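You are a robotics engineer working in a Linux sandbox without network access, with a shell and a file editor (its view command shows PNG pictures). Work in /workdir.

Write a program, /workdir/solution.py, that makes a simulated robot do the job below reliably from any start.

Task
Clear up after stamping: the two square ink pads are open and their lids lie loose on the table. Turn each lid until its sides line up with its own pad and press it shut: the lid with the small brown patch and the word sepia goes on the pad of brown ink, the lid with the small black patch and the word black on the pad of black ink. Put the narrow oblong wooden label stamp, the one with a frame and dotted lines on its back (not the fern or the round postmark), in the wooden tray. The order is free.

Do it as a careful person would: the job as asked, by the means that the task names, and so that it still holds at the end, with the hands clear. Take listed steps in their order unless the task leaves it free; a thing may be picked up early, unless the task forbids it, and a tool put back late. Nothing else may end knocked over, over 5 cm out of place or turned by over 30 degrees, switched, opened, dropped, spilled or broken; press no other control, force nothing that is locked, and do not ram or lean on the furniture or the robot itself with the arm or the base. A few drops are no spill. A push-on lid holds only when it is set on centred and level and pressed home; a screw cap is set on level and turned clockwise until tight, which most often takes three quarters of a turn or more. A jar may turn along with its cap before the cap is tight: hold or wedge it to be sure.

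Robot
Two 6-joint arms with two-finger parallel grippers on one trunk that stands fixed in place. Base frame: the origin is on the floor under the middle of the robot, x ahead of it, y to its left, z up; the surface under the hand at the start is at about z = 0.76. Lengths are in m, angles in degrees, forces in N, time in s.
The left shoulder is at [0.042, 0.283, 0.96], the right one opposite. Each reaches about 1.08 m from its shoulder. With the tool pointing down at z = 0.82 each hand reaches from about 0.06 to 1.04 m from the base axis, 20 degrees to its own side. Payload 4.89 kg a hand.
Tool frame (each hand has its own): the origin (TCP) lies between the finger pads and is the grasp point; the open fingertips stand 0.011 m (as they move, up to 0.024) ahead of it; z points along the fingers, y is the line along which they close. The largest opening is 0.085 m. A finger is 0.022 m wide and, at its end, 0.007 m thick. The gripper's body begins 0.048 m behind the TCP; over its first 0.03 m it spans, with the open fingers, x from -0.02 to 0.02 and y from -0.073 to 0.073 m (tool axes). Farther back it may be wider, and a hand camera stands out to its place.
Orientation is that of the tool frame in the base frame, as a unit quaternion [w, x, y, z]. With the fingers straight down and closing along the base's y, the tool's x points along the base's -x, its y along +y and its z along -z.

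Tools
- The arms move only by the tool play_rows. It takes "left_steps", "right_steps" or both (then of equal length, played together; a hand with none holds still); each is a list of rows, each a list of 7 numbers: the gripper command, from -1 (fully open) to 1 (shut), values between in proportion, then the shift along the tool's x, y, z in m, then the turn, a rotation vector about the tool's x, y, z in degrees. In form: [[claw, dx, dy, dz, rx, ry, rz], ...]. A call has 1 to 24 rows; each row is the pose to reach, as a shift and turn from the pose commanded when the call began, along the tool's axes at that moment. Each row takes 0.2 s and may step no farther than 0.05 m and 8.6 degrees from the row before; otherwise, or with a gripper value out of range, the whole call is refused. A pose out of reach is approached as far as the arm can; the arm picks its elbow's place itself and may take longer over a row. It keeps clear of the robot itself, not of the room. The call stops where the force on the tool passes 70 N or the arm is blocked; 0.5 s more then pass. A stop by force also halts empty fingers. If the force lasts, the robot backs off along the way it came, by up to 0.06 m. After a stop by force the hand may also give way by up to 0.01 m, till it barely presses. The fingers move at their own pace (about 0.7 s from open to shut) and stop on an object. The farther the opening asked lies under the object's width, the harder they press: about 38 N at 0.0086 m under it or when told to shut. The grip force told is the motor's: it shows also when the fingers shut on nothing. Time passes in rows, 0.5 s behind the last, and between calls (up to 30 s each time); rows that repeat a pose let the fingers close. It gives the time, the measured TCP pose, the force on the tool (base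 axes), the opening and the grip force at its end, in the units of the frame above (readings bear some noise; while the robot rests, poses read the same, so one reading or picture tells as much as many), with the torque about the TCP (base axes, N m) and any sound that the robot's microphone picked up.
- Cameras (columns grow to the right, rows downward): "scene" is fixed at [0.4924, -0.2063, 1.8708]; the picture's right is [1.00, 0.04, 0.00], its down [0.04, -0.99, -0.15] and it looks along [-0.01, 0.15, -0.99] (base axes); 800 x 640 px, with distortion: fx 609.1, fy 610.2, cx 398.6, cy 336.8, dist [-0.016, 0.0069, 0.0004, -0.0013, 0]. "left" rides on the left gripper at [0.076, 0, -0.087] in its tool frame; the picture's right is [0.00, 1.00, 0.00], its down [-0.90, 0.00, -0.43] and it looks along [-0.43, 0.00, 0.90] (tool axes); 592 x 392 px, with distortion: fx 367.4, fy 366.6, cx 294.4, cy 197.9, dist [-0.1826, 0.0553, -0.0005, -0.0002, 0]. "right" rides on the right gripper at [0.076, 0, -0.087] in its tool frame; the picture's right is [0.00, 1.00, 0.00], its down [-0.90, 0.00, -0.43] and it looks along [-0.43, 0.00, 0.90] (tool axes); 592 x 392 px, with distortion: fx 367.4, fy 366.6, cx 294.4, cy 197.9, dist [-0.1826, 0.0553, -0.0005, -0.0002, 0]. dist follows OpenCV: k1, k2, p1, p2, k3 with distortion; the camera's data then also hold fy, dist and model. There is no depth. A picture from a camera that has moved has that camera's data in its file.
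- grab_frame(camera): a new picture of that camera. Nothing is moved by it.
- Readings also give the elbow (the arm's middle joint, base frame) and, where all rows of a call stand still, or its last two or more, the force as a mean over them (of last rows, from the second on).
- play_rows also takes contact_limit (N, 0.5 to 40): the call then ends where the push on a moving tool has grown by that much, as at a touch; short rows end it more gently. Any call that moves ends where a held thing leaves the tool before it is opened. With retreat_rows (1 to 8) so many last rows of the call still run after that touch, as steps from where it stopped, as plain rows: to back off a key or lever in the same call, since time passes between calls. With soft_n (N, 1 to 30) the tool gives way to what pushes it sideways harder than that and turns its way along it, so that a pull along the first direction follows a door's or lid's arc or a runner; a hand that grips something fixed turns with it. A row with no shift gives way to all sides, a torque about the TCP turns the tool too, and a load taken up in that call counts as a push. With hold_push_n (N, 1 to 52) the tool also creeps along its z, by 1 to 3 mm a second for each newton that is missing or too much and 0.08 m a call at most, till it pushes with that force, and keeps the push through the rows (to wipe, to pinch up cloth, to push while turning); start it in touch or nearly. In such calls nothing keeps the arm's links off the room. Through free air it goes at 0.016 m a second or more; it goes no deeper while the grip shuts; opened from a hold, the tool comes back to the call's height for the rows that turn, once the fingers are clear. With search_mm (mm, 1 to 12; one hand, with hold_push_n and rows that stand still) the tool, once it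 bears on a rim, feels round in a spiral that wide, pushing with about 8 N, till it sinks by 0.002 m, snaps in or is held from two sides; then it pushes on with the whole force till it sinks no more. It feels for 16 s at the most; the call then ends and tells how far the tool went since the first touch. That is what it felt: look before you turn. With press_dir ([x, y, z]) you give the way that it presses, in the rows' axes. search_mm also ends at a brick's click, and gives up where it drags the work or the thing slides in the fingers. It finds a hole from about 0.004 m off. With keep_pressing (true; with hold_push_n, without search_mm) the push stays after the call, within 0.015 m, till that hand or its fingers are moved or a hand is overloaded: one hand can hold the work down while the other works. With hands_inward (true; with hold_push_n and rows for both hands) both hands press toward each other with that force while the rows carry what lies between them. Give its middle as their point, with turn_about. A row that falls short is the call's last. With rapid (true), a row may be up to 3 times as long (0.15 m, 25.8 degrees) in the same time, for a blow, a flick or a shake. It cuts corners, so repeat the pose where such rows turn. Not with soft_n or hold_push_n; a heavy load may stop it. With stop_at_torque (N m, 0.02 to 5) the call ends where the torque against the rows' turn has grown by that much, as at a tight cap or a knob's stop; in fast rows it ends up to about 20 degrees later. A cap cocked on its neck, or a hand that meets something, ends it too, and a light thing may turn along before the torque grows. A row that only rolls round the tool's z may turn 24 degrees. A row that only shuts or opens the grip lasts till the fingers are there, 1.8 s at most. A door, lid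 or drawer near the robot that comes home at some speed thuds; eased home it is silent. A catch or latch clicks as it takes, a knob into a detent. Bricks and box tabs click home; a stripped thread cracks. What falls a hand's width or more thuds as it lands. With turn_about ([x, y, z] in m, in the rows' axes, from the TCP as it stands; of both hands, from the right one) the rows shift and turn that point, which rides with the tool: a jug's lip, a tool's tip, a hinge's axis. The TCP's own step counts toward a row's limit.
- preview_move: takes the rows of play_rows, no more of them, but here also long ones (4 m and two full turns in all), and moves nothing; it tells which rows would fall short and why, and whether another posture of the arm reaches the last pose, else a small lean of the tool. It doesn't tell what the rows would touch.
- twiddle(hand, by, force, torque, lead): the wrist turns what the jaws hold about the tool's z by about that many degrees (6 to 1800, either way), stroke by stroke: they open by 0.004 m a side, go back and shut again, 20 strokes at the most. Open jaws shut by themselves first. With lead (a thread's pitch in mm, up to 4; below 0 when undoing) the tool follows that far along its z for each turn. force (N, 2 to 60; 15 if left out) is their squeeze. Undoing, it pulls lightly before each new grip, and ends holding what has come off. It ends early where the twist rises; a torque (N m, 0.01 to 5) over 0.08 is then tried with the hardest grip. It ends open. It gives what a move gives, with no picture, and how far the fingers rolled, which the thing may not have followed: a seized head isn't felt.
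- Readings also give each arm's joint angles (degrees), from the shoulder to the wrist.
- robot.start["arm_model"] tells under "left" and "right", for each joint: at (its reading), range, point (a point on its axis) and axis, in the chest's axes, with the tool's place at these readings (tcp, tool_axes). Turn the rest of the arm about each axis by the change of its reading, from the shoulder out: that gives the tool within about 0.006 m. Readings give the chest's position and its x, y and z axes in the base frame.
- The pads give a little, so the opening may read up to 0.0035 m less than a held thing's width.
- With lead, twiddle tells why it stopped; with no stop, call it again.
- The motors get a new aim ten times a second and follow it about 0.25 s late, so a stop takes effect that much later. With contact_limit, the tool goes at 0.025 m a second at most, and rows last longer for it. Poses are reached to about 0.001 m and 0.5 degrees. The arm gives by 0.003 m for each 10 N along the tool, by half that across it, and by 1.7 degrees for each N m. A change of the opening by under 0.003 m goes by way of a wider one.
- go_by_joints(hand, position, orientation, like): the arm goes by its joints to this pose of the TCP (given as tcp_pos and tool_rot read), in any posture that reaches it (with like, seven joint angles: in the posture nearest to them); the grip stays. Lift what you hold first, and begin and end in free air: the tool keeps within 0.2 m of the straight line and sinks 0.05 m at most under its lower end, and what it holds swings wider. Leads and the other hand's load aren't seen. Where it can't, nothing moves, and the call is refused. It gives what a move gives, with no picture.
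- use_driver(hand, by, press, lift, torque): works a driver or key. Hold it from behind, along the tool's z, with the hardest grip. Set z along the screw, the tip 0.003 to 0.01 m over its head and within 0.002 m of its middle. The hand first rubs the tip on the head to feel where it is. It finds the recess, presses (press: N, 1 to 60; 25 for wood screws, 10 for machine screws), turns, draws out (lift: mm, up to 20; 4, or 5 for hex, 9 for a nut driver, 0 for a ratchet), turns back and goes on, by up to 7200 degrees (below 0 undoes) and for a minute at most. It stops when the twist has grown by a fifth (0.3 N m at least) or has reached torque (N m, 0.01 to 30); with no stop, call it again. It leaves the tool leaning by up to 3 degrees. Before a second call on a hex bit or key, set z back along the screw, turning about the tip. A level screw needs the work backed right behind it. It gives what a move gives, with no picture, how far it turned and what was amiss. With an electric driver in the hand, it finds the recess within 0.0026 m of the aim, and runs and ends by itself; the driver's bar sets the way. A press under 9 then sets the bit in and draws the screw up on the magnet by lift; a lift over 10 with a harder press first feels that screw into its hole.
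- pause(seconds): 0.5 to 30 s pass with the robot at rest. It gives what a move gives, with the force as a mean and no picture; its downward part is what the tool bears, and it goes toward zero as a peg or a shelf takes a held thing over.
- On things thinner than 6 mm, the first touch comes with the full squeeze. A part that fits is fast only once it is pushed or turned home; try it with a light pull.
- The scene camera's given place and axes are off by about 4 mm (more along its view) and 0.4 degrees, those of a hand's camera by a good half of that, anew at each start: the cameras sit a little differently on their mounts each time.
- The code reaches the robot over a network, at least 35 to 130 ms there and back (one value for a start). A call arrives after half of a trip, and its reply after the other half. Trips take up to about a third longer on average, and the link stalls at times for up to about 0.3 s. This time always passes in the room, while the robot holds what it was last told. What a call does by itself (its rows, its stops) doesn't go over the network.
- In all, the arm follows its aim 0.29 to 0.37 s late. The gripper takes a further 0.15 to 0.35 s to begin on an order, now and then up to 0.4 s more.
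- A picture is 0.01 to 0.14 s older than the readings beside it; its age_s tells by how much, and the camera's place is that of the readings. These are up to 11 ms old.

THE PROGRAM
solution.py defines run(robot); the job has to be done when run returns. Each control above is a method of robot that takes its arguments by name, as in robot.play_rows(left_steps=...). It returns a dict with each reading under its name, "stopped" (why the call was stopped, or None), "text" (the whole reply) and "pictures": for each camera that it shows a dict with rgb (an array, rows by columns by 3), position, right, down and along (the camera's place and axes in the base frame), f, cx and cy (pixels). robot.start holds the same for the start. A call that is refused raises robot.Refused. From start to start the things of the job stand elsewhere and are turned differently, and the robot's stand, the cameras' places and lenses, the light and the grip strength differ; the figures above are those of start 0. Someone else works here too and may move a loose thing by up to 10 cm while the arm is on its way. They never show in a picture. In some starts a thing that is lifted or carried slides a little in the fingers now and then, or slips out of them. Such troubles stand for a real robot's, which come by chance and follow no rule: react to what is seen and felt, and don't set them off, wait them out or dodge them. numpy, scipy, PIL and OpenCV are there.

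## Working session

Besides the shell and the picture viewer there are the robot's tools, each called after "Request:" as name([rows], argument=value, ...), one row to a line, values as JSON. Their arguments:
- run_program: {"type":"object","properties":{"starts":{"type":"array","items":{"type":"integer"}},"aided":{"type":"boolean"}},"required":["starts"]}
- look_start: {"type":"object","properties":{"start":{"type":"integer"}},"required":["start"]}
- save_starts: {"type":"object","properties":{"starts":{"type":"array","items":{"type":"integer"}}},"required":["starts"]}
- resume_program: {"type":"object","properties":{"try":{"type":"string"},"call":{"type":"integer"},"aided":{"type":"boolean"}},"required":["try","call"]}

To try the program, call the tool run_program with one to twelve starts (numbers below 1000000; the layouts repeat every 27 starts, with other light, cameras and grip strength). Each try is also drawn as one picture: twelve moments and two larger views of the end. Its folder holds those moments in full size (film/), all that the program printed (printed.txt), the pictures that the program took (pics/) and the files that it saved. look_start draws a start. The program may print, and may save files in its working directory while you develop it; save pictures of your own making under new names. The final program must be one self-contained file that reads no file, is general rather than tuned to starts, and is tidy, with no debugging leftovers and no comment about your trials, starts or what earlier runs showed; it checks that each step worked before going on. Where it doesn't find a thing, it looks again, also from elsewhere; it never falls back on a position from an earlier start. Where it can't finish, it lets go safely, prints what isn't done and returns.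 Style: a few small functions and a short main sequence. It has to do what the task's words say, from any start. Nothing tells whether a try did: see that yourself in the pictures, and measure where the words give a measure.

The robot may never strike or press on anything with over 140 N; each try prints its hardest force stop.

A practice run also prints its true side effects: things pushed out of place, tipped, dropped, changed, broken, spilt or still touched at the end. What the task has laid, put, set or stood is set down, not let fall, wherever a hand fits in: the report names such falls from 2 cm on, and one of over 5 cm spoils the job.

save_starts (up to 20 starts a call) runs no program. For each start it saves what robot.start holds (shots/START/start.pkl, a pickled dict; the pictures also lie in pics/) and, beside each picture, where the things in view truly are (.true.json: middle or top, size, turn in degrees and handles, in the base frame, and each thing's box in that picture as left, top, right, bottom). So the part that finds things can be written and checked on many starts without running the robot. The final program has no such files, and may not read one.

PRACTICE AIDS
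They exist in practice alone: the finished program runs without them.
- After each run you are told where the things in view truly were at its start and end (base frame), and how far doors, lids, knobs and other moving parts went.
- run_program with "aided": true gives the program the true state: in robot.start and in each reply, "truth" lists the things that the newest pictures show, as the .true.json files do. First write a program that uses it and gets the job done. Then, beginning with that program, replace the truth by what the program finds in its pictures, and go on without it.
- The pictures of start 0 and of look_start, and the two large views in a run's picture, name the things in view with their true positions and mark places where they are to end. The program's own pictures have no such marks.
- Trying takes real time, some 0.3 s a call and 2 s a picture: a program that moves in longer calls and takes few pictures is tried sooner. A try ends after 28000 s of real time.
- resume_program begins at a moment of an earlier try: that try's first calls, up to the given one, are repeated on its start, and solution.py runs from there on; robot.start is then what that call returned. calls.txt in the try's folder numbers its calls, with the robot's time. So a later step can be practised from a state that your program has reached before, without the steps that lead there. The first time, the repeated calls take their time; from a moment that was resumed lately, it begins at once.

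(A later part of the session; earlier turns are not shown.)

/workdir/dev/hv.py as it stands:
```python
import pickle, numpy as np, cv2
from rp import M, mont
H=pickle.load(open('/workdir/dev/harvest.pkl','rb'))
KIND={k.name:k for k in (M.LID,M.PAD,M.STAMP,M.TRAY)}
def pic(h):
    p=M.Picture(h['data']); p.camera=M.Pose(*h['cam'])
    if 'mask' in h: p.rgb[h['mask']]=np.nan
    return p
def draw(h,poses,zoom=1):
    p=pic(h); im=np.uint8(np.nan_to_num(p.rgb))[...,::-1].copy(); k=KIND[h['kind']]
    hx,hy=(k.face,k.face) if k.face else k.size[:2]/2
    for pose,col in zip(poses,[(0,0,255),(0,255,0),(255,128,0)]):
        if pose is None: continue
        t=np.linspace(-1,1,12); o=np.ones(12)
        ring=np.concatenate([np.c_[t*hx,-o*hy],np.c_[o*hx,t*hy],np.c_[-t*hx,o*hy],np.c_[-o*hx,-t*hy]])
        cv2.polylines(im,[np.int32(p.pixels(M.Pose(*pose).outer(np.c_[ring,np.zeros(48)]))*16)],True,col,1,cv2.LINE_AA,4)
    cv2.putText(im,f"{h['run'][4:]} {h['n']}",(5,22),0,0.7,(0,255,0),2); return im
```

```bash
cd /workdir; cat dev/main.py
```

```text
"""Put the label stamp in the tray and press each lid onto its own ink pad."""
import itertools
from collections import namedtuple

import cv2
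import numpy as np
from scipy.ndimage import gaussian_filter1d
from scipy.optimize import least_squares
from scipy.spatial.transform import Rotation

TABLE = 0.76
ORIGIN, UP, LEVEL = np.zeros(3), np.array([0.0, 0.0, 1.0]), np.eye(3)
DOWNWARD = np.diag([-1.0, 1.0, -1.0])
CAMERA, WRIST = np.array([0.0758, 0.0, -0.0873]), np.array([0.0, 0.0, -0.242])
OPEN, PLAY, HOVER = 0.085, 0.022, 0.04
FINGERTIPS = (0.034, 0.05, 0.074, 0.085), (0.0235, 0.0212, 0.0152, 0.011)  # opening, reach past the TCP
CARRY_HEIGHT, CLEAR_HEIGHT = TABLE + 0.095, TABLE + 0.23
ZONES = {"left": np.array([[0.2, -0.15], [1.0, 0.4]]), "right": np.array([[0.1, -0.55], [0.6, 0.3]])}
PARKING = {"left": (0.42, 0.58), "right": (0.45, -0.42)}
HAND = np.array([[(-0.02, -0.075, -0.105), (0.02, 0.075, -0.025)],   # knuckles
                 [(-0.04, -0.04, -0.3), (0.04, 0.04, -0.07)],        # body
                 [(0.04, -0.018, -0.13), (0.105, 0.018, -0.07)],     # camera
                 [(-0.072, -0.025, -0.135), (-0.03, 0.025, -0.085)],  # plug
                 [(-0.06, -0.06, -0.3), (0.06, 0.06, -0.18)]])       # wrist


class Trouble(Exception):
    """A step did not work."""


def require(condition, complaint):
    if not condition:
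        raise Trouble(complaint)


# Geometry

class Pose(namedtuple("Pose", "pos axes")):
    def outer(self, points):
        return self.pos + np.asarray(points) @ self.axes.T

    def inner(self, points):
        return (np.asarray(points) - self.pos) @ self.axes

    def __mul__(self, other):
        return Pose(self.outer(other.pos), self.axes @ other.axes)

    def inverse(self):
        return Pose(self.inner(ORIGIN), self.axes.T)

    def shifted(self, shift):
        return Pose(self.pos + shift, self.axes)

    def nudged(self, change):
        return self * Pose(change[:3] / 1000, turn(change[3:]))


def turn(vector):
    return Rotation.from_rotvec(vector, degrees=True).as_matrix()


def tool_axes(yaw, lean=0.0):
    return turn(yaw * UP) @ DOWNWARD @ turn([0, -lean, 0])


def heading(vector):
    return np.degrees(np.arctan2(vector[1], vector[0]))


def distance(a, b):
    return np.linalg.norm(a[..., :2] - b[..., :2], axis=-1)


def grid(pose, reach, cell):
    xs, ys = (np.arange(-n, n + 1) * cell for n in (np.broadcast_to(reach, 2) / cell).astype(int))
    return pose.outer(np.dstack(np.meshgrid(xs, ys, 0)))


# Pictures

class Picture:
    def __init__(self, data, camera=None):
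        self.data, self.rgb = data, data["rgb"].astype(np.float32)
        axes = np.column_stack([data["right"], data["down"], data["along"]])
        self.camera = Pose(np.array(data["position"] if camera is None else camera), axes)

    def pixels(self, points):
        rays = self.camera.inner(points)
        flat = np.clip(rays[..., :2] / np.maximum(rays[..., 2:], 1e-3), -1.5, 1.5)
        k1, k2, p1, p2, k3 = self.data["dist"]
        r2 = (flat ** 2).sum(-1, keepdims=True)
        flat = flat * (1 + r2 * (k1 + r2 * (k2 + r2 * k3)) + 2 * flat @ [[p2], [p1]]) + r2 * [p2, p1]
        return flat * [self.data["f"], self.data["fy"]] + [self.data["cx"], self.data["cy"]]

    def colours(self, points, blur=0.1):
        """Colours at a sheet of points in the base frame, NaN where it is out of view."""
        return cv2.remap(cv2.GaussianBlur(self.rgb, (0, 0), blur), np.float32(self.pixels(points)), None,
                         cv2.INTER_LINEAR, borderValue=(np.nan,) * 3)

    def pixel_size(self, point):
        return np.linalg.norm(point - self.camera.pos) / self.data["f"]


def within(x, y, half_x, half_y):
    return (abs(x) < half_x) & (abs(y) < half_y)


def lid_shade(x, y):
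    return np.select([within(x + 12.6, y - 22, 3, 4.5), within(x - 13.5, y, 6.5, 24), within(x + 1, y, 5, 25),
                      within(x, y, 31, 31), within(x, y, 37, 37)], [0.2, 0.5, 0.62, 0.8, 0.1], 0.5)


def pad_shade(x, y):
    return np.select([within(x, y, 29, 29), within(x, y, 37, 37)], [0.28, 0.1], 0.55)


def stamp_shade(x, y):
    outer, inner = (np.max([abs(x) * 0.6 - a, abs(y) - a, (abs(x) * 0.6 + abs(y) - b) * 0.7], axis=0)
                    for a, b in ((14.6, 25.2), (12.1, 20.2)))
    lines = (abs(outer) < 0.6) | (abs(inner) < 0.3) | within(x, abs(y) - 3.15, 14.3, 0.3)
    return np.select([lines, within(x, y, 27.5, 16.7)], [0.34, 0.8], 0.36)


def tray_shade(x, y):
    return np.select([within(x, y, 110, 57), within(x, y, 124, 69), within(x, y, 130, 75)], [0.7, 0.45, 0.8], 0.4)


# A thing's pose is that of the middle of its top. face: half the side of the light square on it.
Kind = namedtuple("Kind", "name size shade period least_match face")
LID = Kind("lid", np.array([0.074, 0.074, 0.0115]), lid_shade, 360, 0.6, 0.0308)
PAD = Kind("pad", np.array([0.076, 0.076, 0.0145]), pad_shade, 90, 0.5, 0.029)
STAMP = Kind("label stamp", np.array([0.056, 0.034, 0.025]), stamp_shade, 180, 0.52, None)
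TRAY = Kind("tray", np.array([0.26, 0.15, 0.022]), tray_shade, 180, 0.38, None)
SHUT_LID_OVER_PAD, TRAY_FLOOR = 0.0045, 0.004
SLIDE, SLIDE_AND_RISE, FREE = [0, 1, 5], [0, 1, 2, 5], [0, 1, 2, 3, 4, 5]
SIDES = np.repeat([[1, 0, 0], [0, 1, 0], [-1, 0, 0], [0, -1, 0]], 24, axis=0)


def contrast(image, spread):
    image = np.float32(np.log(image + 0.03))
    mean, share = (cv2.GaussianBlur(np.float32(layer), (0, 0), spread)
                   for layer in (np.nan_to_num(image), np.isfinite(image)))
    return np.nan_to_num(image - mean / (share + 1e-6))


def template(kind, cell):
    points = grid(Pose(ORIGIN, LEVEL), 0.55 * kind.size[:2] + 10 * cell, cell / 5) * 1000
    shade = contrast(cv2.GaussianBlur(kind.shade(points[..., 0], points[..., 1]), (0, 0), 4.5), 20)
    middle, half = np.array(shade.shape) // 2, (0.55 * kind.size[1::-1] / cell).astype(int) * 5
    shade = shade[tuple(slice(m - h, m + h + 1, 5) for m, h in zip(middle, half))]
    return (shade - shade.mean()) / shade.std() / shade.size


def matches(picture, kind, centre, radius, rise=0.0):
    """Yield the match and pose of what looks most like this kind of thing round the centre, best first."""
    centre = np.r_[centre[:2], TABLE + kind.size[2] + rise]
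    pixel = picture.pixel_size(centre)
    cell = max(pixel, kind.size[1] / 40)
    pattern = template(kind, cell)
    points = grid(Pose(centre, LEVEL), radius + 0.7 * kind.size[0], cell)
    image = contrast(picture.colours(points, 0.6 * cell / pixel).mean(2) / 255, 4)
    best, best_yaw = np.zeros((2,) + image.shape)
    for yaw in range(0, kind.period, max(3, kind.period // 60)):
        matrix = cv2.getRotationMatrix2D((len(image) // 2,) * 2, yaw, 1)
        turned = cv2.warpAffine(image, matrix, image.shape)
        variance = cv2.blur(turned ** 2, pattern.shape[::-1]) - cv2.blur(turned, pattern.shape[::-1]) ** 2
        match = cv2.filter2D(turned, -1, pattern) / np.sqrt(variance + 0.001)
        match = cv2.warpAffine(match, cv2.invertAffineTransform(matrix), image.shape)
        best_yaw[match > best] = yaw
        best = np.maximum(best, match)
    best[distance(points, centre) > radius] = 0
    while best.any():
        at = np.unravel_index(best.argmax(), best.shape)
        yield best[at], Pose(points[at], turn(best_yaw[at] * UP))
        best[distance(points, points[at]) < 0.8 * kind.size[1]] = 0


def edge_rays(picture, kind, pose, reach):
    """Camera rays to where the light square falls off to its dark rim, and the side that each lies on."""
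    steps, step = np.linspace(-reach, reach, 81, retstep=True)
    outline = kind.face * (SIDES + np.cross(UP, SIDES) * np.tile(np.linspace(-0.8, 0.8, 24), 4)[:, None])
    shades = picture.colours(pose.outer(outline[:, None] + SIDES[:, None] * steps[:, None])).mean(2)
    seen = np.isfinite(shades[:, abs(steps) < 0.0031]).all(1)
    width = max(0.7 * picture.pixel_size(pose.pos), reach / 10)
    fall, share = (np.nan_to_num(-gaussian_filter1d(layer, width / step, order=1, mode="nearest"))
                   for layer in (shades[seen], np.log(shades[seen] + 5)))
    fall *= abs(steps - steps[share.argmax(1), None]) < 4 * width
    weights = np.maximum(fall - 0.5 * fall.max(1, keepdims=True), 1e-9)
    edge = outline[seen] + SIDES[seen] * (weights @ steps / weights.sum(1))[:, None]
    return picture.camera.inner(pose.outer(edge)), SIDES[seen]


def edge_errors(kind, camera, rays, sides):
    """How far the rays miss the square's sides, in mm; the camera's pose is given in the thing's frame."""
    rays = rays @ camera.axes.T
    return 1000 * (((camera.pos - rays * camera.pos[2] / rays[:, 2:]) * sides).sum(1) - kind.face)


def fit(picture, kind, pose, freedom):
    """The exact pose of a lid or pad that lies about at this pose, or None if it is not there."""
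    for reach, free in ((0.014, SLIDE), (0.008, freedom), (0.004, freedom), (0.003, freedom)):
        spread = np.eye(6)[free]
        rays, sides = edge_rays(picture, kind, pose, reach)
        if abs(sides).sum(0)[:2].min() < 8:
            return None
        result = least_squares(
            lambda change: edge_errors(kind, pose.nudged(change @ spread).inverse() * picture.camera, rays, sides),
            np.zeros(len(free)), loss="cauchy", f_scale=150 * reach)
        pose = pose.nudged(result.x @ spread)
    log("fit", kind.name, pose, len(rays), np.mean(abs(result.fun) < 0.7), np.median(abs(result.fun)))
    return pose if np.mean(abs(result.fun) < 0.7) > 0.85 else None


def ink_of(picture, kind, pose):
    """The ink on a pad's cushion or a lid's patch, or None if this is no such thing."""
    def colour(x, y, reach):
        return np.median(picture.colours(grid(Pose(pose.outer([x, y, 0]), pose.axes), reach, 0.0005)), axis=(0, 1))

    middle, rim = colour(0, 0, 0.02), np.median([colour(*0.0338 * side[:2], 0.001) for side in SIDES[::24]], axis=0)
    ink, neutral = (colour(-0.0126, 0.022, 0.002), middle) if kind is LID else (middle, rim)
    log("ink", kind.name, middle, rim, ink)
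    red, green, blue = ink / neutral
    if green < 0.8 or kind is PAD:
        return "brown" if 2 * red > 1.13 * (green + blue) else "black"


def locate(picture, kind, ink, place, radius):
    """The pose of such a thing near the place, or None."""
    for match, pose in matches(picture, kind, place, radius):
        log("match", kind.name, match, pose)
        if match < kind.least_match:
            return None
        if kind is LID:
            pose = fit(picture, kind, pose, SLIDE_AND_RISE) or fit(picture, kind, pose, FREE)
        if kind is PAD:
            pose = fit(picture, kind, pose, SLIDE)
        if pose and (not ink or ink_of(picture, kind, pose) == ink):
            return pose


def confirm(picture, kind, pose):
    """The pose of the thing close under the hand, which must still lie where it was seen."""
    if kind.face:
        seen = fit(picture, kind, pose, FREE)
    else:
        match, found = max((next(matches(picture, kind, pose.pos, 0.015, rise), (0, pose))
                            for rise in np.linspace(-0.009, 0.009, 7)), key=lambda option: option[0])
        log("confirm", match, found)
        lined_up = abs(found.axes[:, 0] @ pose.axes[:, 0]) > 0.98
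        seen = Pose(np.r_[found.pos[:2], pose.pos[2]], pose.axes) if match > 0.45 and lined_up else None
    require(seen, f"the {kind.name} has been moved")
    return seen


def heights(picture, other, points, cell):
    """Heights over the table by stereo. The rows of points run from the first camera toward the other."""
    images = [view.colours(points) for view in (picture, other)]
    seen = cv2.erode(np.uint8(np.isfinite(images[0] + images[1]).all(2)), np.ones((9, 9)))
    images = [np.uint8(15.9 * np.sqrt(np.nan_to_num(image))) for image in images]
    textured = cv2.morphologyEx(images[0], cv2.MORPH_GRADIENT, np.ones((5, 5))).max(2) > 12
    matcher = cv2.StereoSGBM_create(minDisparity=-4, numDisparities=48, blockSize=5, P1=600, P2=3600, preFilterCap=31,
                                    disp12MaxDiff=1, uniquenessRatio=10, speckleWindowSize=80, speckleRange=1,
                                    mode=cv2.STEREO_SGBM_MODE_HH)
    shift = matcher.compute(*images) / 16 * cell
    height = (picture.camera.pos[2] - TABLE) * shift / (distance(picture.camera.pos, other.camera.pos) + shift)
    return np.where(seen & textured & (shift > -4 * cell), height, np.nan)


def raised_points(before, picture, after, centre, cell=0.0012):
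    """Points that stand over the table as seen both with the picture before and the one after."""
    points = grid(Pose(centre, turn(heading(after.camera.pos - before.camera.pos) * UP)), (0.3, 0.26), cell)
    ahead, behind = heights(picture, after, points, cell), heights(picture, before, points[:, ::-1], cell)[:, ::-1]
    height = np.where(abs(ahead - behind) < 0.008, (ahead + behind) / 2, np.nan)
    height -= np.nanmedian(height) - 0.001
    raised = cv2.erode(np.uint8(height > 0.007), np.ones((3, 3))) > 0
    share = height[raised][:, None] / (picture.camera.pos[2] - TABLE)
    return points[raised] + share * (picture.camera.pos - points[raised])


# The arm

class Arm:
    def __init__(self, robot, side):
        self.robot, self.side, self.zone = robot, side, ZONES[side]
        self.base = np.array(robot.start["chest position"]) + robot.start["arm_model"][side]["point"][0]
        self.claw, self.held, self.snapped, self.mount_error, self.last_seen = -1.0, 0.0, False, np.zeros(6), {}
        self.bumps = np.zeros((0, 3))  # where the fingers have met something
        self.barred = [(self.base, 0.24), (self.base * (1, -1, 1), 0.31)]  # circles that the wrist keeps out of
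        self.read(robot.start)

    def read(self, reply):
        axes = Rotation.from_quat(np.roll(reply[self.side + "_tool_rot"], -1)).as_matrix()
        self.pose, self.gap = Pose(np.array(reply[self.side + "_tcp_pos"]), axes), reply[self.side + "_finger_gap"]
        self.snapped |= "snap" in str(reply.get("heard"))

    def posture(self, pose):
        """How far the arm is stretched, its swing about its base and the roll of its wrist."""
        wrist = pose.outer(WRIST) - self.base
        swing = heading(wrist) + np.sign(self.base[1]) * np.degrees(np.arcsin(min(1, 0.134 / np.hypot(*wrist[:2]))))
        ahead, aside, _ = turn(swing * UP).T
        link = np.cross(pose.axes[:, 2], aside)
        forearm_end = wrist - 0.1 * link / np.linalg.norm(link)
        return np.hypot(forearm_end @ ahead, forearm_end[2]), swing, heading(-link @ pose.axes)

    def reaches(self, pose, leeway=0.0):
        span, _, roll = self.posture(pose)
        return (0.17 - leeway < span < 0.803 + leeway and abs(roll) < 168 + 1000 * leeway
                and all(distance(pose.outer(WRIST), centre) > radius - leeway for centre, radius in self.barred))

    def coordinates(self, pose):
        _, swing, roll = self.posture(pose)
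        angles = Rotation.from_matrix(pose.axes @ DOWNWARD).as_euler("ZYX", degrees=True)
< truncated lines 314-400 >
...place and return the thing's pose if it lies near."""
    arm.move(*viewpoints(arm, [np.r_[place[:2], TABLE]], 0.4))
    return locate(arm.look(), kind, ink, place, 0.25)


def places(arm, kind, ink):
    """Where to look: where the thing was last, where the scene camera suggests, then all over the arm's zone."""
    if (kind.name, ink) in arm.last_seen:
        yield arm.last_seen[kind.name, ink].pos
    (low, high), middle = arm.zone, arm.zone.mean(0)
    scene = Picture(arm.robot.grab_frame(camera="scene")["pictures"]["scene"])
    guesses = (pose.pos for _, pose in matches(scene, kind, middle, distance(low, middle)))
    yield from itertools.islice((at for at in guesses if np.all((low < at[:2]) & (at[:2] < high))), 3)
    spots = itertools.product(*(np.arange(a + 0.1, b, 0.2) for a, b in zip(low, high)))
    yield from sorted(map(np.array, spots), key=lambda at: distance(at, middle))


def find(arm, kind, ink=None):
    for place in places(arm, kind, ink):
        pose = spot(arm, kind, ink, place)
        if pose and distance(pose.pos, place) > 0.06:
            pose = spot(arm, kind, ink, pose.pos)
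        if pose:
            arm.last_seen[kind.name, ink] = pose
            return pose
    raise Trouble(f"the {kind.name} was not found")


def calibrate(arm, lid):
    """Find how the hand's camera sits on its mount by looking at one lid from several sides."""
    views = []
    for yaw, lean, height, aside in ((-90, -45, 0.34, 0), (-90, -20, 0.5, 0), (-90, 10, 0.28, 0), (0, -10, 0.31, 0.14),
                                     (0, -10, 0.31, -0.14), (90, 10, 0.28, 0), (90, -20, 0.5, 0), (90, -45, 0.34, 0)):
        goal = aim(tool_axes(yaw, lean), lid.pos, height) * Pose(np.array([0, aside, 0]), LEVEL)
        if arm.reaches(goal):
            arm.move(goal)
            picture = arm.look()
            seen = locate(picture, LID, None, lid.pos, 0.025)
            require(seen, "the lid was lost from sight")
            views.append((picture, *edge_rays(picture, LID, seen, 0.003)))

    def errors(x):
        mount, pose, glare = x[:6], lid.nudged(x[6:12]), x[12]
        return np.concatenate([mount / [3, 3, 3, 0.3, 0.3, 0.3]] + [
            edge_errors(LID, pose.inverse() * picture.camera.nudged(mount), rays, sides)
            - 1000 * glare * picture.pixel_size(lid.pos) for picture, rays, sides in views])

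    result = least_squares(errors, np.zeros(13), loss="soft_l1")
    log("calibrated", result.x, lid.nudged(result.x[6:12]), np.median(abs(result.fun)))
    require(np.median(abs(result.fun)) < 0.3, "the views of the lid disagree")
    arm.mount_error = result.x[:6]


def scan(arm, start, end, step=0.06):
    """Points on top of all that stands on the table along the way between two places."""
    way = step * turn(heading(end - start) * UP)[:, 0]
    stops = [np.r_[end[:2], TABLE] - k * way for k in range(int(distance(start, end) / step) + 2, -2, -1)]
    pictures = []
    for pose in viewpoints(arm, stops, 0.46):
        arm.move(pose)
        pictures.append(arm.look())
        pictures[-1].rgb[235:, :190] = pictures[-1].rgb[235:, -190:] = np.nan  # the fingers
    tops = np.concatenate([raised_points(*pictures[k - 1:k + 2], stops[k]) for k in range(1, len(stops) - 1)])
    cells, counts = np.unique(np.round(tops / 0.005), axis=0, return_counts=True)
    return cells[counts > 3] * 0.005


# Planning

def grasp(kind, quarter, lean, offset):
    """The tool's pose in the thing's frame, and the thing's width between the fingers."""
    width, axes = kind.size[1 - quarter % 2], tool_axes(90 * quarter, lean)
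    depth = min(kind.size[2] - 0.0015, 0.018) - 0.011 * abs(np.sin(np.radians(lean)))
    tips = offset * kind.size[1] * tool_axes(90 * quarter)[:, 0] - depth * UP
    return Pose(tips - np.interp(width, *FINGERTIPS) * axes[:, 2], axes), width


def backed(pose, height):
    """The pose drawn back along the tool's axis till it is at least this high."""
    return pose.shifted(pose.axes[:, 2] * max(0, height - pose.pos[2]) / pose.axes[2, 2])


def without(cloud, kind, pose):
    points = pose.inner(cloud)
    return cloud[~(within(points[:, 0], points[:, 1], *kind.size[:2] / 2 + 0.008) & (points[:, 2] < 0.05))]


def clearance(cloud, pose, boxes):
    """The least gap between the cloud and the boxes. Only tall things make it negative: low ones can be felt for."""
    cloud = cloud[distance(cloud, pose.pos) < 0.3]
    points = pose.inner(cloud)[:, None]
    gaps = np.linalg.norm(np.maximum(np.maximum(boxes[:, 0] - points, points - boxes[:, 1]), 0), axis=2)
    return (gaps.min(1) + np.where(cloud[:, 2] < TABLE + 0.04, 0.003, -0.001)).min(initial=1.0)


def room(arm, cloud, poses, kind, hold, width):
    """How much room the hand and its load have at these poses; below zero if one is out of reach."""
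    if not all(map(arm.reaches, poses)):
        return -1.0
    spread, tips = min(OPEN, width + PLAY) / 2 + 0.011, np.interp(width, *FINGERTIPS)
    hand = np.r_[HAND, [[(-0.011, -spread, -0.025), (0.011, spread, tips)]]]
    load = np.array([[kind.size * (-0.5, -0.5, -1), kind.size * (0.5, 0.5, 0)]])
    return min(min(clearance(cloud, pose, hand), clearance(cloud, pose * hold.inverse(), load))
               for pose in poses)


def approach(arm, goal):
    hover = goal.shifted(HOVER * UP)
    return [goal, hover] + arm.path(hover, backed(hover, CLEAR_HEIGHT), 0.05)


def peek(goal, shut):
    """The tool pose beside the hover from which the camera sees the pad past the lid in the fingers."""
    far_edge = shut.pos + PAD.face * turn(heading(goal.axes[:, 0]) * UP)[:, 0]
    return aim(goal.axes, far_edge, goal.outer(CAMERA)[2] + HOVER - shut.pos[2], 2)


def plan(arm, cloud, kind, source, targets):
    """Choose a hold that is clear both where the thing lies and where it goes, and its pose there."""
    def rate(place, hold, width):
        poses = approach(arm, place * hold)
        if kind is LID and place is not source:
            poses.append(peek(place * hold, place))
        return room(arm, cloud, poses, kind, hold, width), place, hold, width

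    options = []
    for lean, offset in itertools.product(range(-40, 26, 5), (-0.2, 0, 0.2)):
        grasps = [grasp(kind, quarter, lean, offset) for quarter in range(4)]
        (take_room, _, hold, width), (put_room, target, put, _) = (
            max((rate(place, *grip) for place in spots for grip in grasps), key=lambda o: min(o[0], 0.022) - 0.1 * o[3])
            for spots in ([source], targets))
        merit = min(take_room, 0.014) + min(put_room, 0.022) - 0.0002 * abs(lean + 3) - 0.005 * abs(offset)
        if min(take_room, put_room) > 0:
            options.append((merit, hold, width, target * put * hold.inverse(), (lean, offset, take_room, put_room)))
    require(options, f"there is no room for the hand at the {kind.name} or where it goes")
    log("plan", len(options), max(options, key=lambda option: option[0])[4])
    return max(options, key=lambda option: option[0])[1:4]


# Handling

class Transfer:
    """One try at taking a thing from where it lies to one of its target poses."""

    def __init__(self, arm, kind, ink, source, targets):
        self.arm, self.kind, self.key, self.source = arm, kind, (kind.name, ink), source
        tops = scan(arm, source.pos, targets[0].pos)
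        for pose in [source] + targets:
            tops = without(tops, kind, pose)
        columns = [tops[tops[:, 2] - drop > TABLE] - drop * UP for drop in np.arange(0, 0.2, 0.02)]
        self.cloud = np.concatenate(columns + [tops[tops[:, 2] > TABLE + 0.08] + 0.025 * UP, arm.bumps])
        self.hold, self.width, self.target = plan(arm, self.cloud, kind, source, targets)
        self.opening = min(OPEN, self.width + PLAY)

    def room(self, poses):
        return room(self.arm, self.cloud, poses, self.kind, self.hold, self.width)

    def pick(self):
        arm, kind = self.arm, self.kind
        hover = (self.source * self.hold).shifted(HOVER * UP)
        arm.move(backed(hover, CLEAR_HEIGHT))
        arm.grip(self.opening)
        arm.move(hover)
        self.source = confirm(arm.look(), kind, self.source)
        goal = self.source * self.hold
        arm.move(goal.shifted(HOVER * UP), tolerance=0.0015)
        if arm.feel(goal, 8):
            arm.bumps = np.r_[arm.bumps, arm.pose.outer([(0, side * self.opening, 0.012) for side in (-0.6, 0.6)])]
            raise Trouble(f"the fingers met something beside the {kind.name}")
        arm.grip(0)
        log("gripped", arm.gap, arm.pose.pos - goal.pos)
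        if abs(arm.gap - self.width) > 0.005:
            arm.grip(self.opening)
            raise Trouble(f"the fingers missed the {kind.name}")

    def route(self, start, goal):
        """Stops on the lowest clear way between two poses: straight or, if that gives more room, by a corner."""
        def merit(stops):
            rooms = np.array([self.room([pose]) for leg in map(self.arm.path, stops, stops[1:]) for pose in leg])
            clear = rooms.min() > min(0.017, 0.8 * self.room([stops[0], stops[-1]]))
            return clear, -np.maximum(0.03 - rooms, 0).sum() - 0.002 * len(rooms)

        corners = [goal.shifted(turn(angle * UP)[:, 0] * size) for angle in range(0, 360, 30) for size in (0.08, 0.15)]
        for height in np.linspace(CARRY_HEIGHT, CLEAR_HEIGHT, 5):
            ways = [[backed(pose, height) for pose in way]
                    for way in [(start, goal)] + [(start, corner, goal) for corner in corners]]
            best = ways[0] if merit(ways[0])[0] else max(ways, key=merit)
            if merit(best)[0]:
                return best
        return ways[0]

    def carry_over(self, pose):
        arm, start, goal = self.arm, self.arm.pose.shifted(HOVER * UP), (pose * self.hold).shifted(HOVER * UP)
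        stops = self.route(start, goal)
        log("carry", stops[0].pos[2], len(stops))
        arm.move(start, *stops, goal)

    def set_down(self, pose):
        self.carry_over(pose)
        goal = pose * self.hold
        touched = self.arm.feel(goal.shifted(-0.008 * UP), 5)
        log("set down", self.arm.pose.pos - goal.pos)
        require(touched and self.arm.pose.pos[2] < goal.pos[2] + 0.012, f"the {self.kind.name} did not come to rest")

    def measure_hold(self):
        picture = self.arm.look()
        lid = fit(picture, LID, self.arm.pose * self.hold.inverse(), FREE)
        require(lid, "the lid sits badly in the fingers")
        log("hold change", self.hold * self.arm.pose.inverse() * lid)
        self.hold = lid.inverse() * self.arm.pose
        return picture, lid

    def check_pad(self):
        """Look past the lid at the pad, and set the target by where it lies."""
        self.arm.move(peek(self.target * self.hold, self.target))
        picture, lid = self.measure_hold()
        corners = lid.outer(list(itertools.product((-0.038, 0.038), (-0.038, 0.038), (0, -LID.size[2]))))
        picture.rgb[max(0, int(picture.pixels(corners)[:, 1].min())):] = np.nan
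        pad = fit(picture, PAD, self.target.shifted(-SHUT_LID_OVER_PAD * UP), SLIDE)
        require(pad, "the pad has been moved")
        self.target = pad.shifted(SHUT_LID_OVER_PAD * UP)

    def line_up(self, height):
        goal = self.target * self.hold
        require(self.room([goal, goal.shifted(height * UP)]) > 0, "the lid has slid too far in the fingers")
        self.arm.move(goal.shifted(height * UP), tolerance=0.0015)
        return goal

    def press_shut(self):
        self.carry_over(self.target)
        self.check_pad()
        self.line_up(0.02)
        self.measure_hold()
        goal = self.line_up(0.014)
        for force, depth in ((14, 0.007), (25, 0.011)):
            self.arm.feel(goal.shifted(-depth * UP), force)
            log("pressed", self.arm.snapped, self.arm.pose.pos - goal.pos)
            if self.arm.snapped:
                return
            require(abs(self.arm.pose.pos[2] - goal.pos[2]) < 0.005, "the lid did not meet its pad")
        raise Trouble("the lid did not snap shut")

    def put_back(self):
        """Set the thing down where it came from or, failing that, right under the hand."""
        try:
            self.set_down(self.source)
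        except Trouble:
            if self.arm.held:
                self.arm.feel(self.arm.pose.shifted((TABLE - self.arm.pose.pos[2]) * UP), 5)

    def let_go(self):
        arm = self.arm
        arm.last_seen[self.key] = arm.pose * self.hold.inverse()
        if arm.held:
            arm.grip(self.opening)
        above = arm.pose.shifted(HOVER * UP)
        arm.move(above, backed(above, CLEAR_HEIGHT))
        arm.grip(OPEN)

    def run(self, deliver):
        """Pick the thing up, deliver it and draw the hand back."""
        try:
            self.pick()
            deliver()
        except Trouble as trouble:
            log("abandon", trouble)
            if self.arm.held and not self.arm.snapped:
                self.put_back()
            raise
        finally:
            self.let_go()


# The job

def stow_stamp(arm):
    floor = find(arm, TRAY).shifted((TRAY_FLOOR + STAMP.size[2] - TRAY.size[2]) * UP)
    targets = [floor.shifted(along * floor.axes[:, 0]) for along in (0, -0.05, 0.05)]
    transfer = Transfer(arm, STAMP, None, find(arm, STAMP), targets)
    transfer.run(lambda: transfer.set_down(transfer.target))
    x, y, _ = find(arm, TRAY).inner(find(arm, STAMP).pos)
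    require(within(x, y, *TRAY.size[:2] / 2 - 0.02), "the stamp lies outside the tray")


def shut_pad(arm, ink):
    if not arm.mount_error.any():
        calibrate(arm, find(arm, LID, ink))
    if not arm.snapped:
        lid, pad = find(arm, LID, ink), arm.last_seen.get((PAD.name, ink))
        if not pad or distance(lid.pos, pad.pos) > 0.11:  # a lid that lies nearer may hide the pad
            pad = find(arm, PAD, ink)
        transfer = Transfer(arm, LID, ink, lid, [pad.shifted(SHUT_LID_OVER_PAD * UP)])
        transfer.run(transfer.press_shut)
    lid, pad = find(arm, LID, ink), arm.last_seen[PAD.name, ink]
    log("result", pad.inverse() * lid)
    require(distance(lid.pos, pad.pos) < 0.03, "the lid is not on its pad")


def park(arm):
    arm.move(backed(arm.pose, CLEAR_HEIGHT), Pose(np.r_[PARKING[arm.side], TABLE + 0.34], tool_axes(0)))


def attempt(job, description):
    for _ in range(8):
        try:
            return job()
        except Trouble as trouble:
            complaint = trouble
            log("TROUBLE", trouble)
    print(f"Not done: {description} ({complaint}).")


def run(robot):
    left, right = Arm(robot, "left"), Arm(robot, "right")
    attempt(lambda: park(left), "moving the left arm aside")
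    attempt(lambda: stow_stamp(right), "putting the label stamp in the tray")
    attempt(lambda: park(right), "moving the right arm aside")
    for ink in ("black", "brown"):
        left.snapped = False
        attempt(lambda: shut_pad(left, ink), f"shutting the pad of {ink} ink")
    attempt(lambda: park(left), "moving the left arm aside")
```

```bash
cd /workdir/dev; cat build.sh; cat dbg.py; cat summ.py; cat t8.py; ls /workdir /workdir/dev
```

```text
cd /workdir/dev; cat main.py dbg.py > ../solution.py; python -c "import ast;ast.parse(open('../solution.py').read())"


import pickle, time, zlib, traceback
LOG=[]; ROBOT=None; VERBOSE=False
def fmt(a):
    if isinstance(a,Pose):
        e=Rotation.from_matrix(a.axes).as_euler('ZYX',degrees=True); return '(%.4f %.4f %.4f | %.1f %.1f %.1f)'%(*a.pos,*e)
    if isinstance(a,np.ndarray): return np.array2string(a,precision=4,suppress_small=True,max_line_width=200)
    if isinstance(a,(float,np.floating)): return '%.3f'%a
    if isinstance(a,tuple): return '('+' '.join(map(fmt,a))+')'
    return str(a)
def log(*a):
    line=f'[{len(ROBOT.calls) if ROBOT else 0}] '+' '.join(map(fmt,a)); LOG.append(line)
    if ROBOT is None or VERBOSE or a[0] in ('TROUBLE','CRASH'): print(line[:260] if ROBOT is None or VERBOSE else line.replace('the arm was stopped: stopped in ','')[:75])
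class Recorder:
    def __init__(s,robot): s.robot=robot; s.start=robot.start; s.calls=[]; s.Refused=robot.Refused
    def __getattr__(s,name):
        def call(**k):
            r=getattr(s.robot,name)(**k); s.calls.append((name,k,dict(r)))
            if name!='grab_frame' and (r.get('stopped') or r.get('heard')): log('reply',str(r.get('stopped'))[:70],r.get('heard'))
            return r
        return call
CARRIES=[]; _co=Transfer.carry_over
def _carry(self,pose):
    CARRIES.append(dict(n=len(ROBOT.calls),side=self.arm.side,key=self.key,cloud=self.cloud,hold=tuple(self.hold),width=self.width,arm=tuple(self.arm.pose),pose=tuple(pose),source=tuple(self.source))); return _co(self,pose)
Transfer.carry_over=_carry
_run=run
def run(robot):
    global ROBOT
    ROBOT=Recorder(robot); t0=time.time()
    try: _run(ROBOT)
    except Exception: log('CRASH'); print(traceback.format_exc()[-900:])
    log('end',time.time()-t0,time.process_time())
    if not VERBOSE:
        pickle.dump(CARRIES,open('carries.pkl','wb')); open('log.txt','w').write('\n'.join(LOG)+'\n'); pickle.dump((dict(robot.start),ROBOT.calls),open('rec.pkl','wb'))
import sys,glob,re,os
for d in sorted(glob.glob(f'/workdir/runs/{sys.argv[1]}_*'),key=lambda d:int(d.split('start')[-1])):
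    L=open(d+'/log.txt').read(); f=lambda p:re.findall(p,L)
    print(os.path.basename(d),'cal',[x.split()[-1] for x in f(r'calibrated.*')],'plan',f(r'plan \d+ \((.*)\)'),'carry',f(r'carry (.*)'))
    print('    pressed',[re.sub(r'\s+',' ',x) for x in f(r'pressed (.*?\])')],'result',f(r'result (.*)'))
    for x in f(r'(\[\d+\]) hold change \((.*?)\)'):
        v=[float(t) for t in x[1].replace('|','').split()]
        if max(map(abs,v[:3]))>0.003 or max(map(abs,v[3:]))>3: print('    hold',*x)
from hv import *
from rp import Rec
for h in H:
    if h['what']=='confirm' and h['kind']=='label stamp':
        try: M.confirm(pic(h),M.STAMP,M.Pose(*h['pose']))
        except M.Trouble as e: print(e)
R=Rec('011_start3')
for side in ('left','right'):
    a=M.Arm(R,side); lo,hi=a.zone
    for x in np.arange(lo[0],hi[0]+.01,0.1):
        row=''
        for y in np.arange(lo[1],hi[1]+.01,0.05):
            try: M.viewpoints(a,[np.r_[x,y,.76]],0.4); row+='.'
            except M.Trouble: row+='X'
        print(side,round(x,2),row)
/workdir:
dev
pics
runs
shots
solution.py
start0

/workdir/dev:
ba.py
base.py
build.sh
core.py
dbg.py
det.py
det2.py
ends.py
exp1.py
exp2.py
exp3.py
exp4.py
exp5.py
fit.py
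geo.py
harvest.pkl
harvest.py
harvest2.py
hv.py
inks.py
kin.py
m0.png
m1.png
m2.png
m3.png
m4.png
main.py
main_011.py
main_012.py
main_013.py
mont.py
rp.py
st.py
stampcases.pkl
summ.py
t1.py
t10.py
t2.py
t3.py
t4.py
t5.py
t6.py
t7.py
t8.py
t9.py
vis.py
```

```bash
cd /workdir/dev; sed -n 305,405p main.py
```

```text
    def reaches(self, pose, leeway=0.0):
        span, _, roll = self.posture(pose)
        return (0.17 - leeway < span < 0.803 + leeway and abs(roll) < 168 + 1000 * leeway
                and all(distance(pose.outer(WRIST), centre) > radius - leeway for centre, radius in self.barred))

    def coordinates(self, pose):
        _, swing, roll = self.posture(pose)
        angles = Rotation.from_matrix(pose.axes @ DOWNWARD).as_euler("ZYX", degrees=True)
        angles[0] += 360 * np.round((swing + roll - angles[0]) / 360)
        return np.r_[pose.pos, angles]

    def path(self, start, goal, step=0.03):
        """Poses from start to goal that turn the wrist the way round that it can go; bowed only to stay in reach."""
        first, last = self.coordinates(start), self.coordinates(goal)
        outward = np.r_[turn(heading(start.pos + goal.pos - 2 * self.base) * UP)[:, 0], 0, 0, 0]
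        for bow in (0, -0.04, 0.04, -0.08, 0.08, -0.15, 0.15, 0):
            length = np.linalg.norm(goal.pos - start.pos) + 3 * abs(bow)
            shares = np.linspace(0, 1, int(max(length / step, abs(last - first)[3:].sum() / 7)) + 2)[1:, None]
            rows = first + shares * (last - first) + bow * np.sin(np.pi * shares) * outward
            turns = Rotation.from_euler("ZYX", rows[:, 3:], degrees=True).as_matrix() @ DOWNWARD
            poses = list(map(Pose, rows[:, :3], turns))
            if all(self.reaches(pose, 0.006) for pose in poses):
                break
        return poses

    def play(self, poses, **options):
        """Go through the poses and return why the arm was stopped, if it was."""
        steps = [self.pose.inverse() * pose for pose in poses]
        rows = [[self.claw, *step.pos.tolist(), *Rotation.from_matrix(step.axes).as_rotvec(degrees=True).tolist()]
                for step in steps]
        try:
            reply = self.robot.play_rows(**{self.side + "_steps": rows}, **options)
        except self.robot.Refused as refusal:
            raise Trouble(f"a move was refused: {refusal}") from refusal
        self.read(reply)
        if self.held and self.gap < self.held - 0.006:
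            self.held = 0.0
            raise Trouble("it slipped out of the fingers")
        return reply["stopped"]

    def move(self, *goals, tolerance=0.006):
        for goal in goals:
            for _ in range(5):
                poses = self.path(self.pose, goal) + [goal]
                stopped = self.play(poses[:24])
                require(not stopped, f"the arm was stopped: {stopped}")
                miss = np.linalg.norm(self.pose.pos - goal.pos) if len(poses) <= 24 else np.inf
                if miss < tolerance:
                    break
                log("miss", miss, goal, self.pose, self.posture(goal))
            if miss > 0.01:
                self.barred.append((goal.outer(WRIST), 0.08))
                raise Trouble("the arm could not get there")

    def feel(self, goal, force):
        """Move a short way gently, and tell whether a touch ended it."""
        way = [Pose(pos, goal.axes) for pos in np.linspace(self.pose.pos, goal.pos, 13)[1:]]
        return bool(self.play(way + [goal], contact_limit=force))

    def grip(self, opening):
        self.claw, self.held = 1 - 2 * opening / OPEN, 0.0
        self.play([self.pose] * 2)
        if opening == 0:
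            self.held = self.gap

    def look(self):
        picture = Picture(self.robot.grab_frame(camera=self.side)["pictures"][self.side], self.pose.outer(CAMERA))
        picture.camera = picture.camera.nudged(self.mount_error)
        return picture


# Looking

def aim(axes, target, height, pitch=22):
    """The tool pose that has the camera so high over the target and sees it so many degrees off the tool's axis."""
    ray = axes @ turn([0, -pitch, 0])[:, 2]
    return Pose(target + height * ray / ray[2] - axes @ CAMERA, axes)


def viewpoints(arm, targets, height):
    """Tool poses within reach, all turned alike, that look down on the targets most steeply."""
    roll = arm.posture(arm.pose)[2]

    def cost(option):
        return abs(option[1] + 22) + 0.1 * abs(arm.posture(aim(tool_axes(*option), targets[0], height))[2] - roll)

    for option in sorted(itertools.product(range(-180, 180, 15), range(-50, 21, 10)), key=cost):
        poses = [aim(tool_axes(*option), target, height) for target in targets]
        if all(map(arm.reaches, poses)):
            return poses
    raise Trouble("the camera cannot be brought over the place")


def spot(arm, kind, ink, place):
    """Look down on a place and return the thing's pose if it lies near."""
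    arm.move(*viewpoints(arm, [np.r_[place[:2], TABLE]], 0.4))
    return locate(arm.look(), kind, ink, place, 0.25)


def places(arm, kind, ink):
    """Where to look: where the thing was last, where the scene camera suggests, then all over the arm's zone."""
```

```bash
cd /workdir/dev; python t8.py 2>&1 | grep -E '^(left|right)'; cat rp.py; cat det.py | head -50; cat ends.py
```

```text
left 0.2 ............
left 0.3 ............
left 0.4 ............
left 0.5 ............
left 0.6 ............
left 0.7 ............
left 0.8 ............
left 0.9 ............
left 1.0 ............
right 0.1 ..................
right 0.2 ..................
right 0.3 ..................
right 0.4 ..................
right 0.5 ..................
right 0.6 ..................
"""offline helpers on a recorded run"""
import pickle, numpy as np, cv2, itertools, re
src=open('/workdir/dev/main.py').read()+open('/workdir/dev/dbg.py').read()
import types
M=types.ModuleType('M'); exec(compile(src,'sol','exec'),M.__dict__)
from mont import mont
np.set_printoptions(precision=4, suppress=True, linewidth=170)
class Rec:
    def __init__(s,name):
        s.start,s.calls=pickle.load(open(f'/workdir/runs/{name}/rec.pkl','rb')); s.log=open(f'/workdir/runs/{name}/log.txt').read()
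        m=re.search(r'\[(\d+)\] calibrated \[([^\]]*)\]',s.log); s.cal_at=int(m[1]) if m else 1e9; s.cal=np.array(m[2].split(),float)[:6] if m else np.zeros(6)
    def arm(s,n,side):
        a=M.Arm(s,side)
        for name,k,r in s.calls[:n]:
            if name!='grab_frame': a.read(r)
        if side=='left' and n>s.cal_at: a.mount_error=s.cal
        return a
    def pic(s,n):
        name,k,r=s.calls[n-1]; cam=k['camera']; d=r['pictures'][cam]
        if cam=='scene': return M.Picture(d)
        a=s.arm(n,cam); p=M.Picture(d,a.pose.outer(M.CAMERA)); p.camera=p.camera.nudged(a.mount_error); return p
    def frames(s,a=0,b=10**6): return [i+1 for i,c in enumerate(s.calls) if c[0]=='grab_frame' and a<=i+1<=b]
    def im(s,n):
        im=s.pic(n).data['rgb'][...,::-1].copy(); cv2.putText(im,str(n),(5,22),0,0.8,(0,255,0),2); return im
def show(tops,c=(0.65,0.05),half=(0.37,0.245),res=0.00125):
    W,H=int(2*half[0]/res),int(2*half[1]/res); im=np.full((H,W,3),40,np.uint8)
    for p in tops[np.argsort(tops[:,2])]:
        col=cv2.applyColorMap(np.uint8([[np.sqrt(np.clip((p[2]-0.76)/0.17,0,1))*255]]),cv2.COLORMAP_TURBO)[0,0].tolist()
        u,v=int((p[0]-c[0]+half[0])/res),int((c[1]+half[1]-p[1])/res); cv2.rectangle(im,(u-1,v-1),(u+1,v+1),col,-1)
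    return im
def rescan(R,fr):
    pics=[R.pic(n) for n in fr]
    for p in pics: p.rgb[235:, :190] = p.rgb[235:, -190:] = np.nan
    a=[R.arm(n,R.calls[n-1][1]['camera']) for n in fr]
    def stop(p,a):
        ray=a.pose.axes@M.turn([0,-19.5,0])[:,2]; return p.camera.pos+ray*(0.76-p.camera.pos[2])/ray[2]
    tops=np.concatenate([M.raised_points(*pics[k-1:k+2],stop(pics[k],a[k])) for k in range(1,len(pics)-1)])
    cells,counts=np.unique(np.round(tops/0.005),axis=0,return_counts=True)
    return cells[counts>5]*0.005
import numpy as np, cv2, time
from geo import load, truth, mont, pickle
from scipy.spatial.transform import Rotation as Rot
np.set_printoptions(precision=3, suppress=True, linewidth=170)
TABLE=0.76
def V(p):
    p=dict(p)
    if 'o' not in p: p['o']=np.asarray(p['position']); p['C']=np.array([p['right'],p['down'],p['along']]).T
    return p
def project(p,P):
    d=(np.asarray(P,float)-p['o'])@p['C']
    z=np.maximum(d[...,2],1e-6); x=np.clip(d[...,0]/z,-2,2); y=np.clip(d[...,1]/z,-2,2)
    k1,k2,p1,p2,k3=p['dist']; r2=x*x+y*y; s=1+k1*r2+k2*r2*r2+k3*r2**3
    return np.stack([p['f']*(x*s+2*p1*x*y+p2*(r2+2*x*x))+p['cx'],p['fy']*(y*s+p1*(r2+2*y*y)+2*p2*x*y)+p['cy']],-1)
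def grid(c,half,res,yaw=0):
    n=int(half/res); u=np.arange(-n,n+1)*res
    X,Y=np.meshgrid(u,u); a=np.radians(yaw)
    return np.dstack([c[0]+X*np.cos(a)-Y*np.sin(a),c[1]+X*np.sin(a)+Y*np.cos(a),np.full_like(X,c[2])])
def sample(p,P):
    uv=project(p,P).astype(np.float32)
    return cv2.remap(p['rgb'].astype(np.float32),uv[...,0],uv[...,1],cv2.INTER_LINEAR,borderMode=cv2.BORDER_REPLICATE)
def box(x,y,hx,hy,cx=0,cy=0): return (abs(x-cx)<hx)&(abs(y-cy)<hy)
def paint(kind,x,y):
    if kind=='lid':
        t=np.full(x.shape,0.55); t[box(x,y,37,37)]=0.1; t[box(x,y,31,31)]=0.85; t[box(x,y,7,24,13.5)]=0.55; t[box(x,y,6,25,-3)]=0.65
        return t,box(x,y,41,41)
    if kind=='pad':
        t=np.full(x.shape,0.65); t[box(x,y,37,37)]=0.1; t[box(x,y,29,29)]=0.3
        return t,box(x,y,44,44)
    if kind=='stamp':
        t=np.full(x.shape,0.55); t[box(x,y,28,17)]=0.9
        for hx,hy,cut,w in ((25,14.3,34.3,0.7),(20.6,11.7,27.6,0.4)):
            t[abs(np.maximum(np.maximum(abs(x)-hx,abs(y)-hy),(abs(x)+abs(y)-cut)*0.707))<w]=0.25
        t[box(x,abs(y),14.5,0.3,0,3.2)]=0.4
        return t,box(x,y,32,21)
    if kind=='tray':
        t=np.full(x.shape,0.45); t[box(x,y,130,75)]=0.95; t[box(x,y,125,70)]=0.6; t[box(x,y,115,60)]=0.8
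        return t,box(x,y,142,87)&~box(x,y,105,50)
KIND={'lid':(0.0125,0.06,360),'pad':(0.012,0.064,90),'stamp':(0.025,0.04,180),'tray':(0.03,0.17,180)}
def template(kind,res,yaw,blur):
    n=int(KIND[kind][1]/res); k=int(np.ceil(res/0.0004))|1
    u=(np.arange((2*n+1)*k)-((2*n+1)*k-1)/2)*res/k*1000
    X,Y=np.meshgrid(u,u); a=np.radians(yaw)
    t,m=paint(kind,X*np.cos(a)+Y*np.sin(a),-X*np.sin(a)+Y*np.cos(a))
    t=cv2.resize(t.astype(np.float32),(2*n+1,)*2,interpolation=cv2.INTER_AREA)
    return cv2.GaussianBlur(t,(0,0),blur/res), m[k//2::k,k//2::k].astype(np.float32)
import functools
template=functools.lru_cache(None)(template)
def search(p,kind,c,half,res,step=6,top=5):
    h,r,sym=KIND[kind]
"""the two last lid pictures and the last stamp picture of every run of a batch"""
import sys,glob,os
from rp import *
rows=[]
for d in sorted(glob.glob(f'/workdir/runs/{sys.argv[1]}_*'),key=lambda d:int(d.split('start')[-1])):
    R=Rec(os.path.basename(d)); ims=[]
    for n in [int(x) for x in re.findall(r'\[(\d+)\] result',R.log)][-2:]:
        p=R.pic(n); m=re.findall(r'\[%d\] fit lid \(([-\d. ]+)\|'%n,R.log); c=np.array(m[-1].split(),float)
        ims.append(p.colours(M.grid(M.Pose(c,M.LEVEL),0.07,0.0009))[::-1])
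    m=re.findall(r'\[(\d+)\] match label stamp [\d.]+ \(([-\d. ]+)\|',R.log)[-1]
    ims.append(R.pic(int(m[0])).colours(M.grid(M.Pose(np.array(m[1].split(),float),M.LEVEL),0.14,0.0018))[::-1])
    im=np.hstack([np.uint8(np.nan_to_num(i))[...,::-1] for i in ims]).copy(); cv2.putText(im,os.path.basename(d)[4:],(3,14),0,0.5,(0,255,0),1); rows.append(im)
cv2.imwrite('m0.png',mont(rows,3))
```

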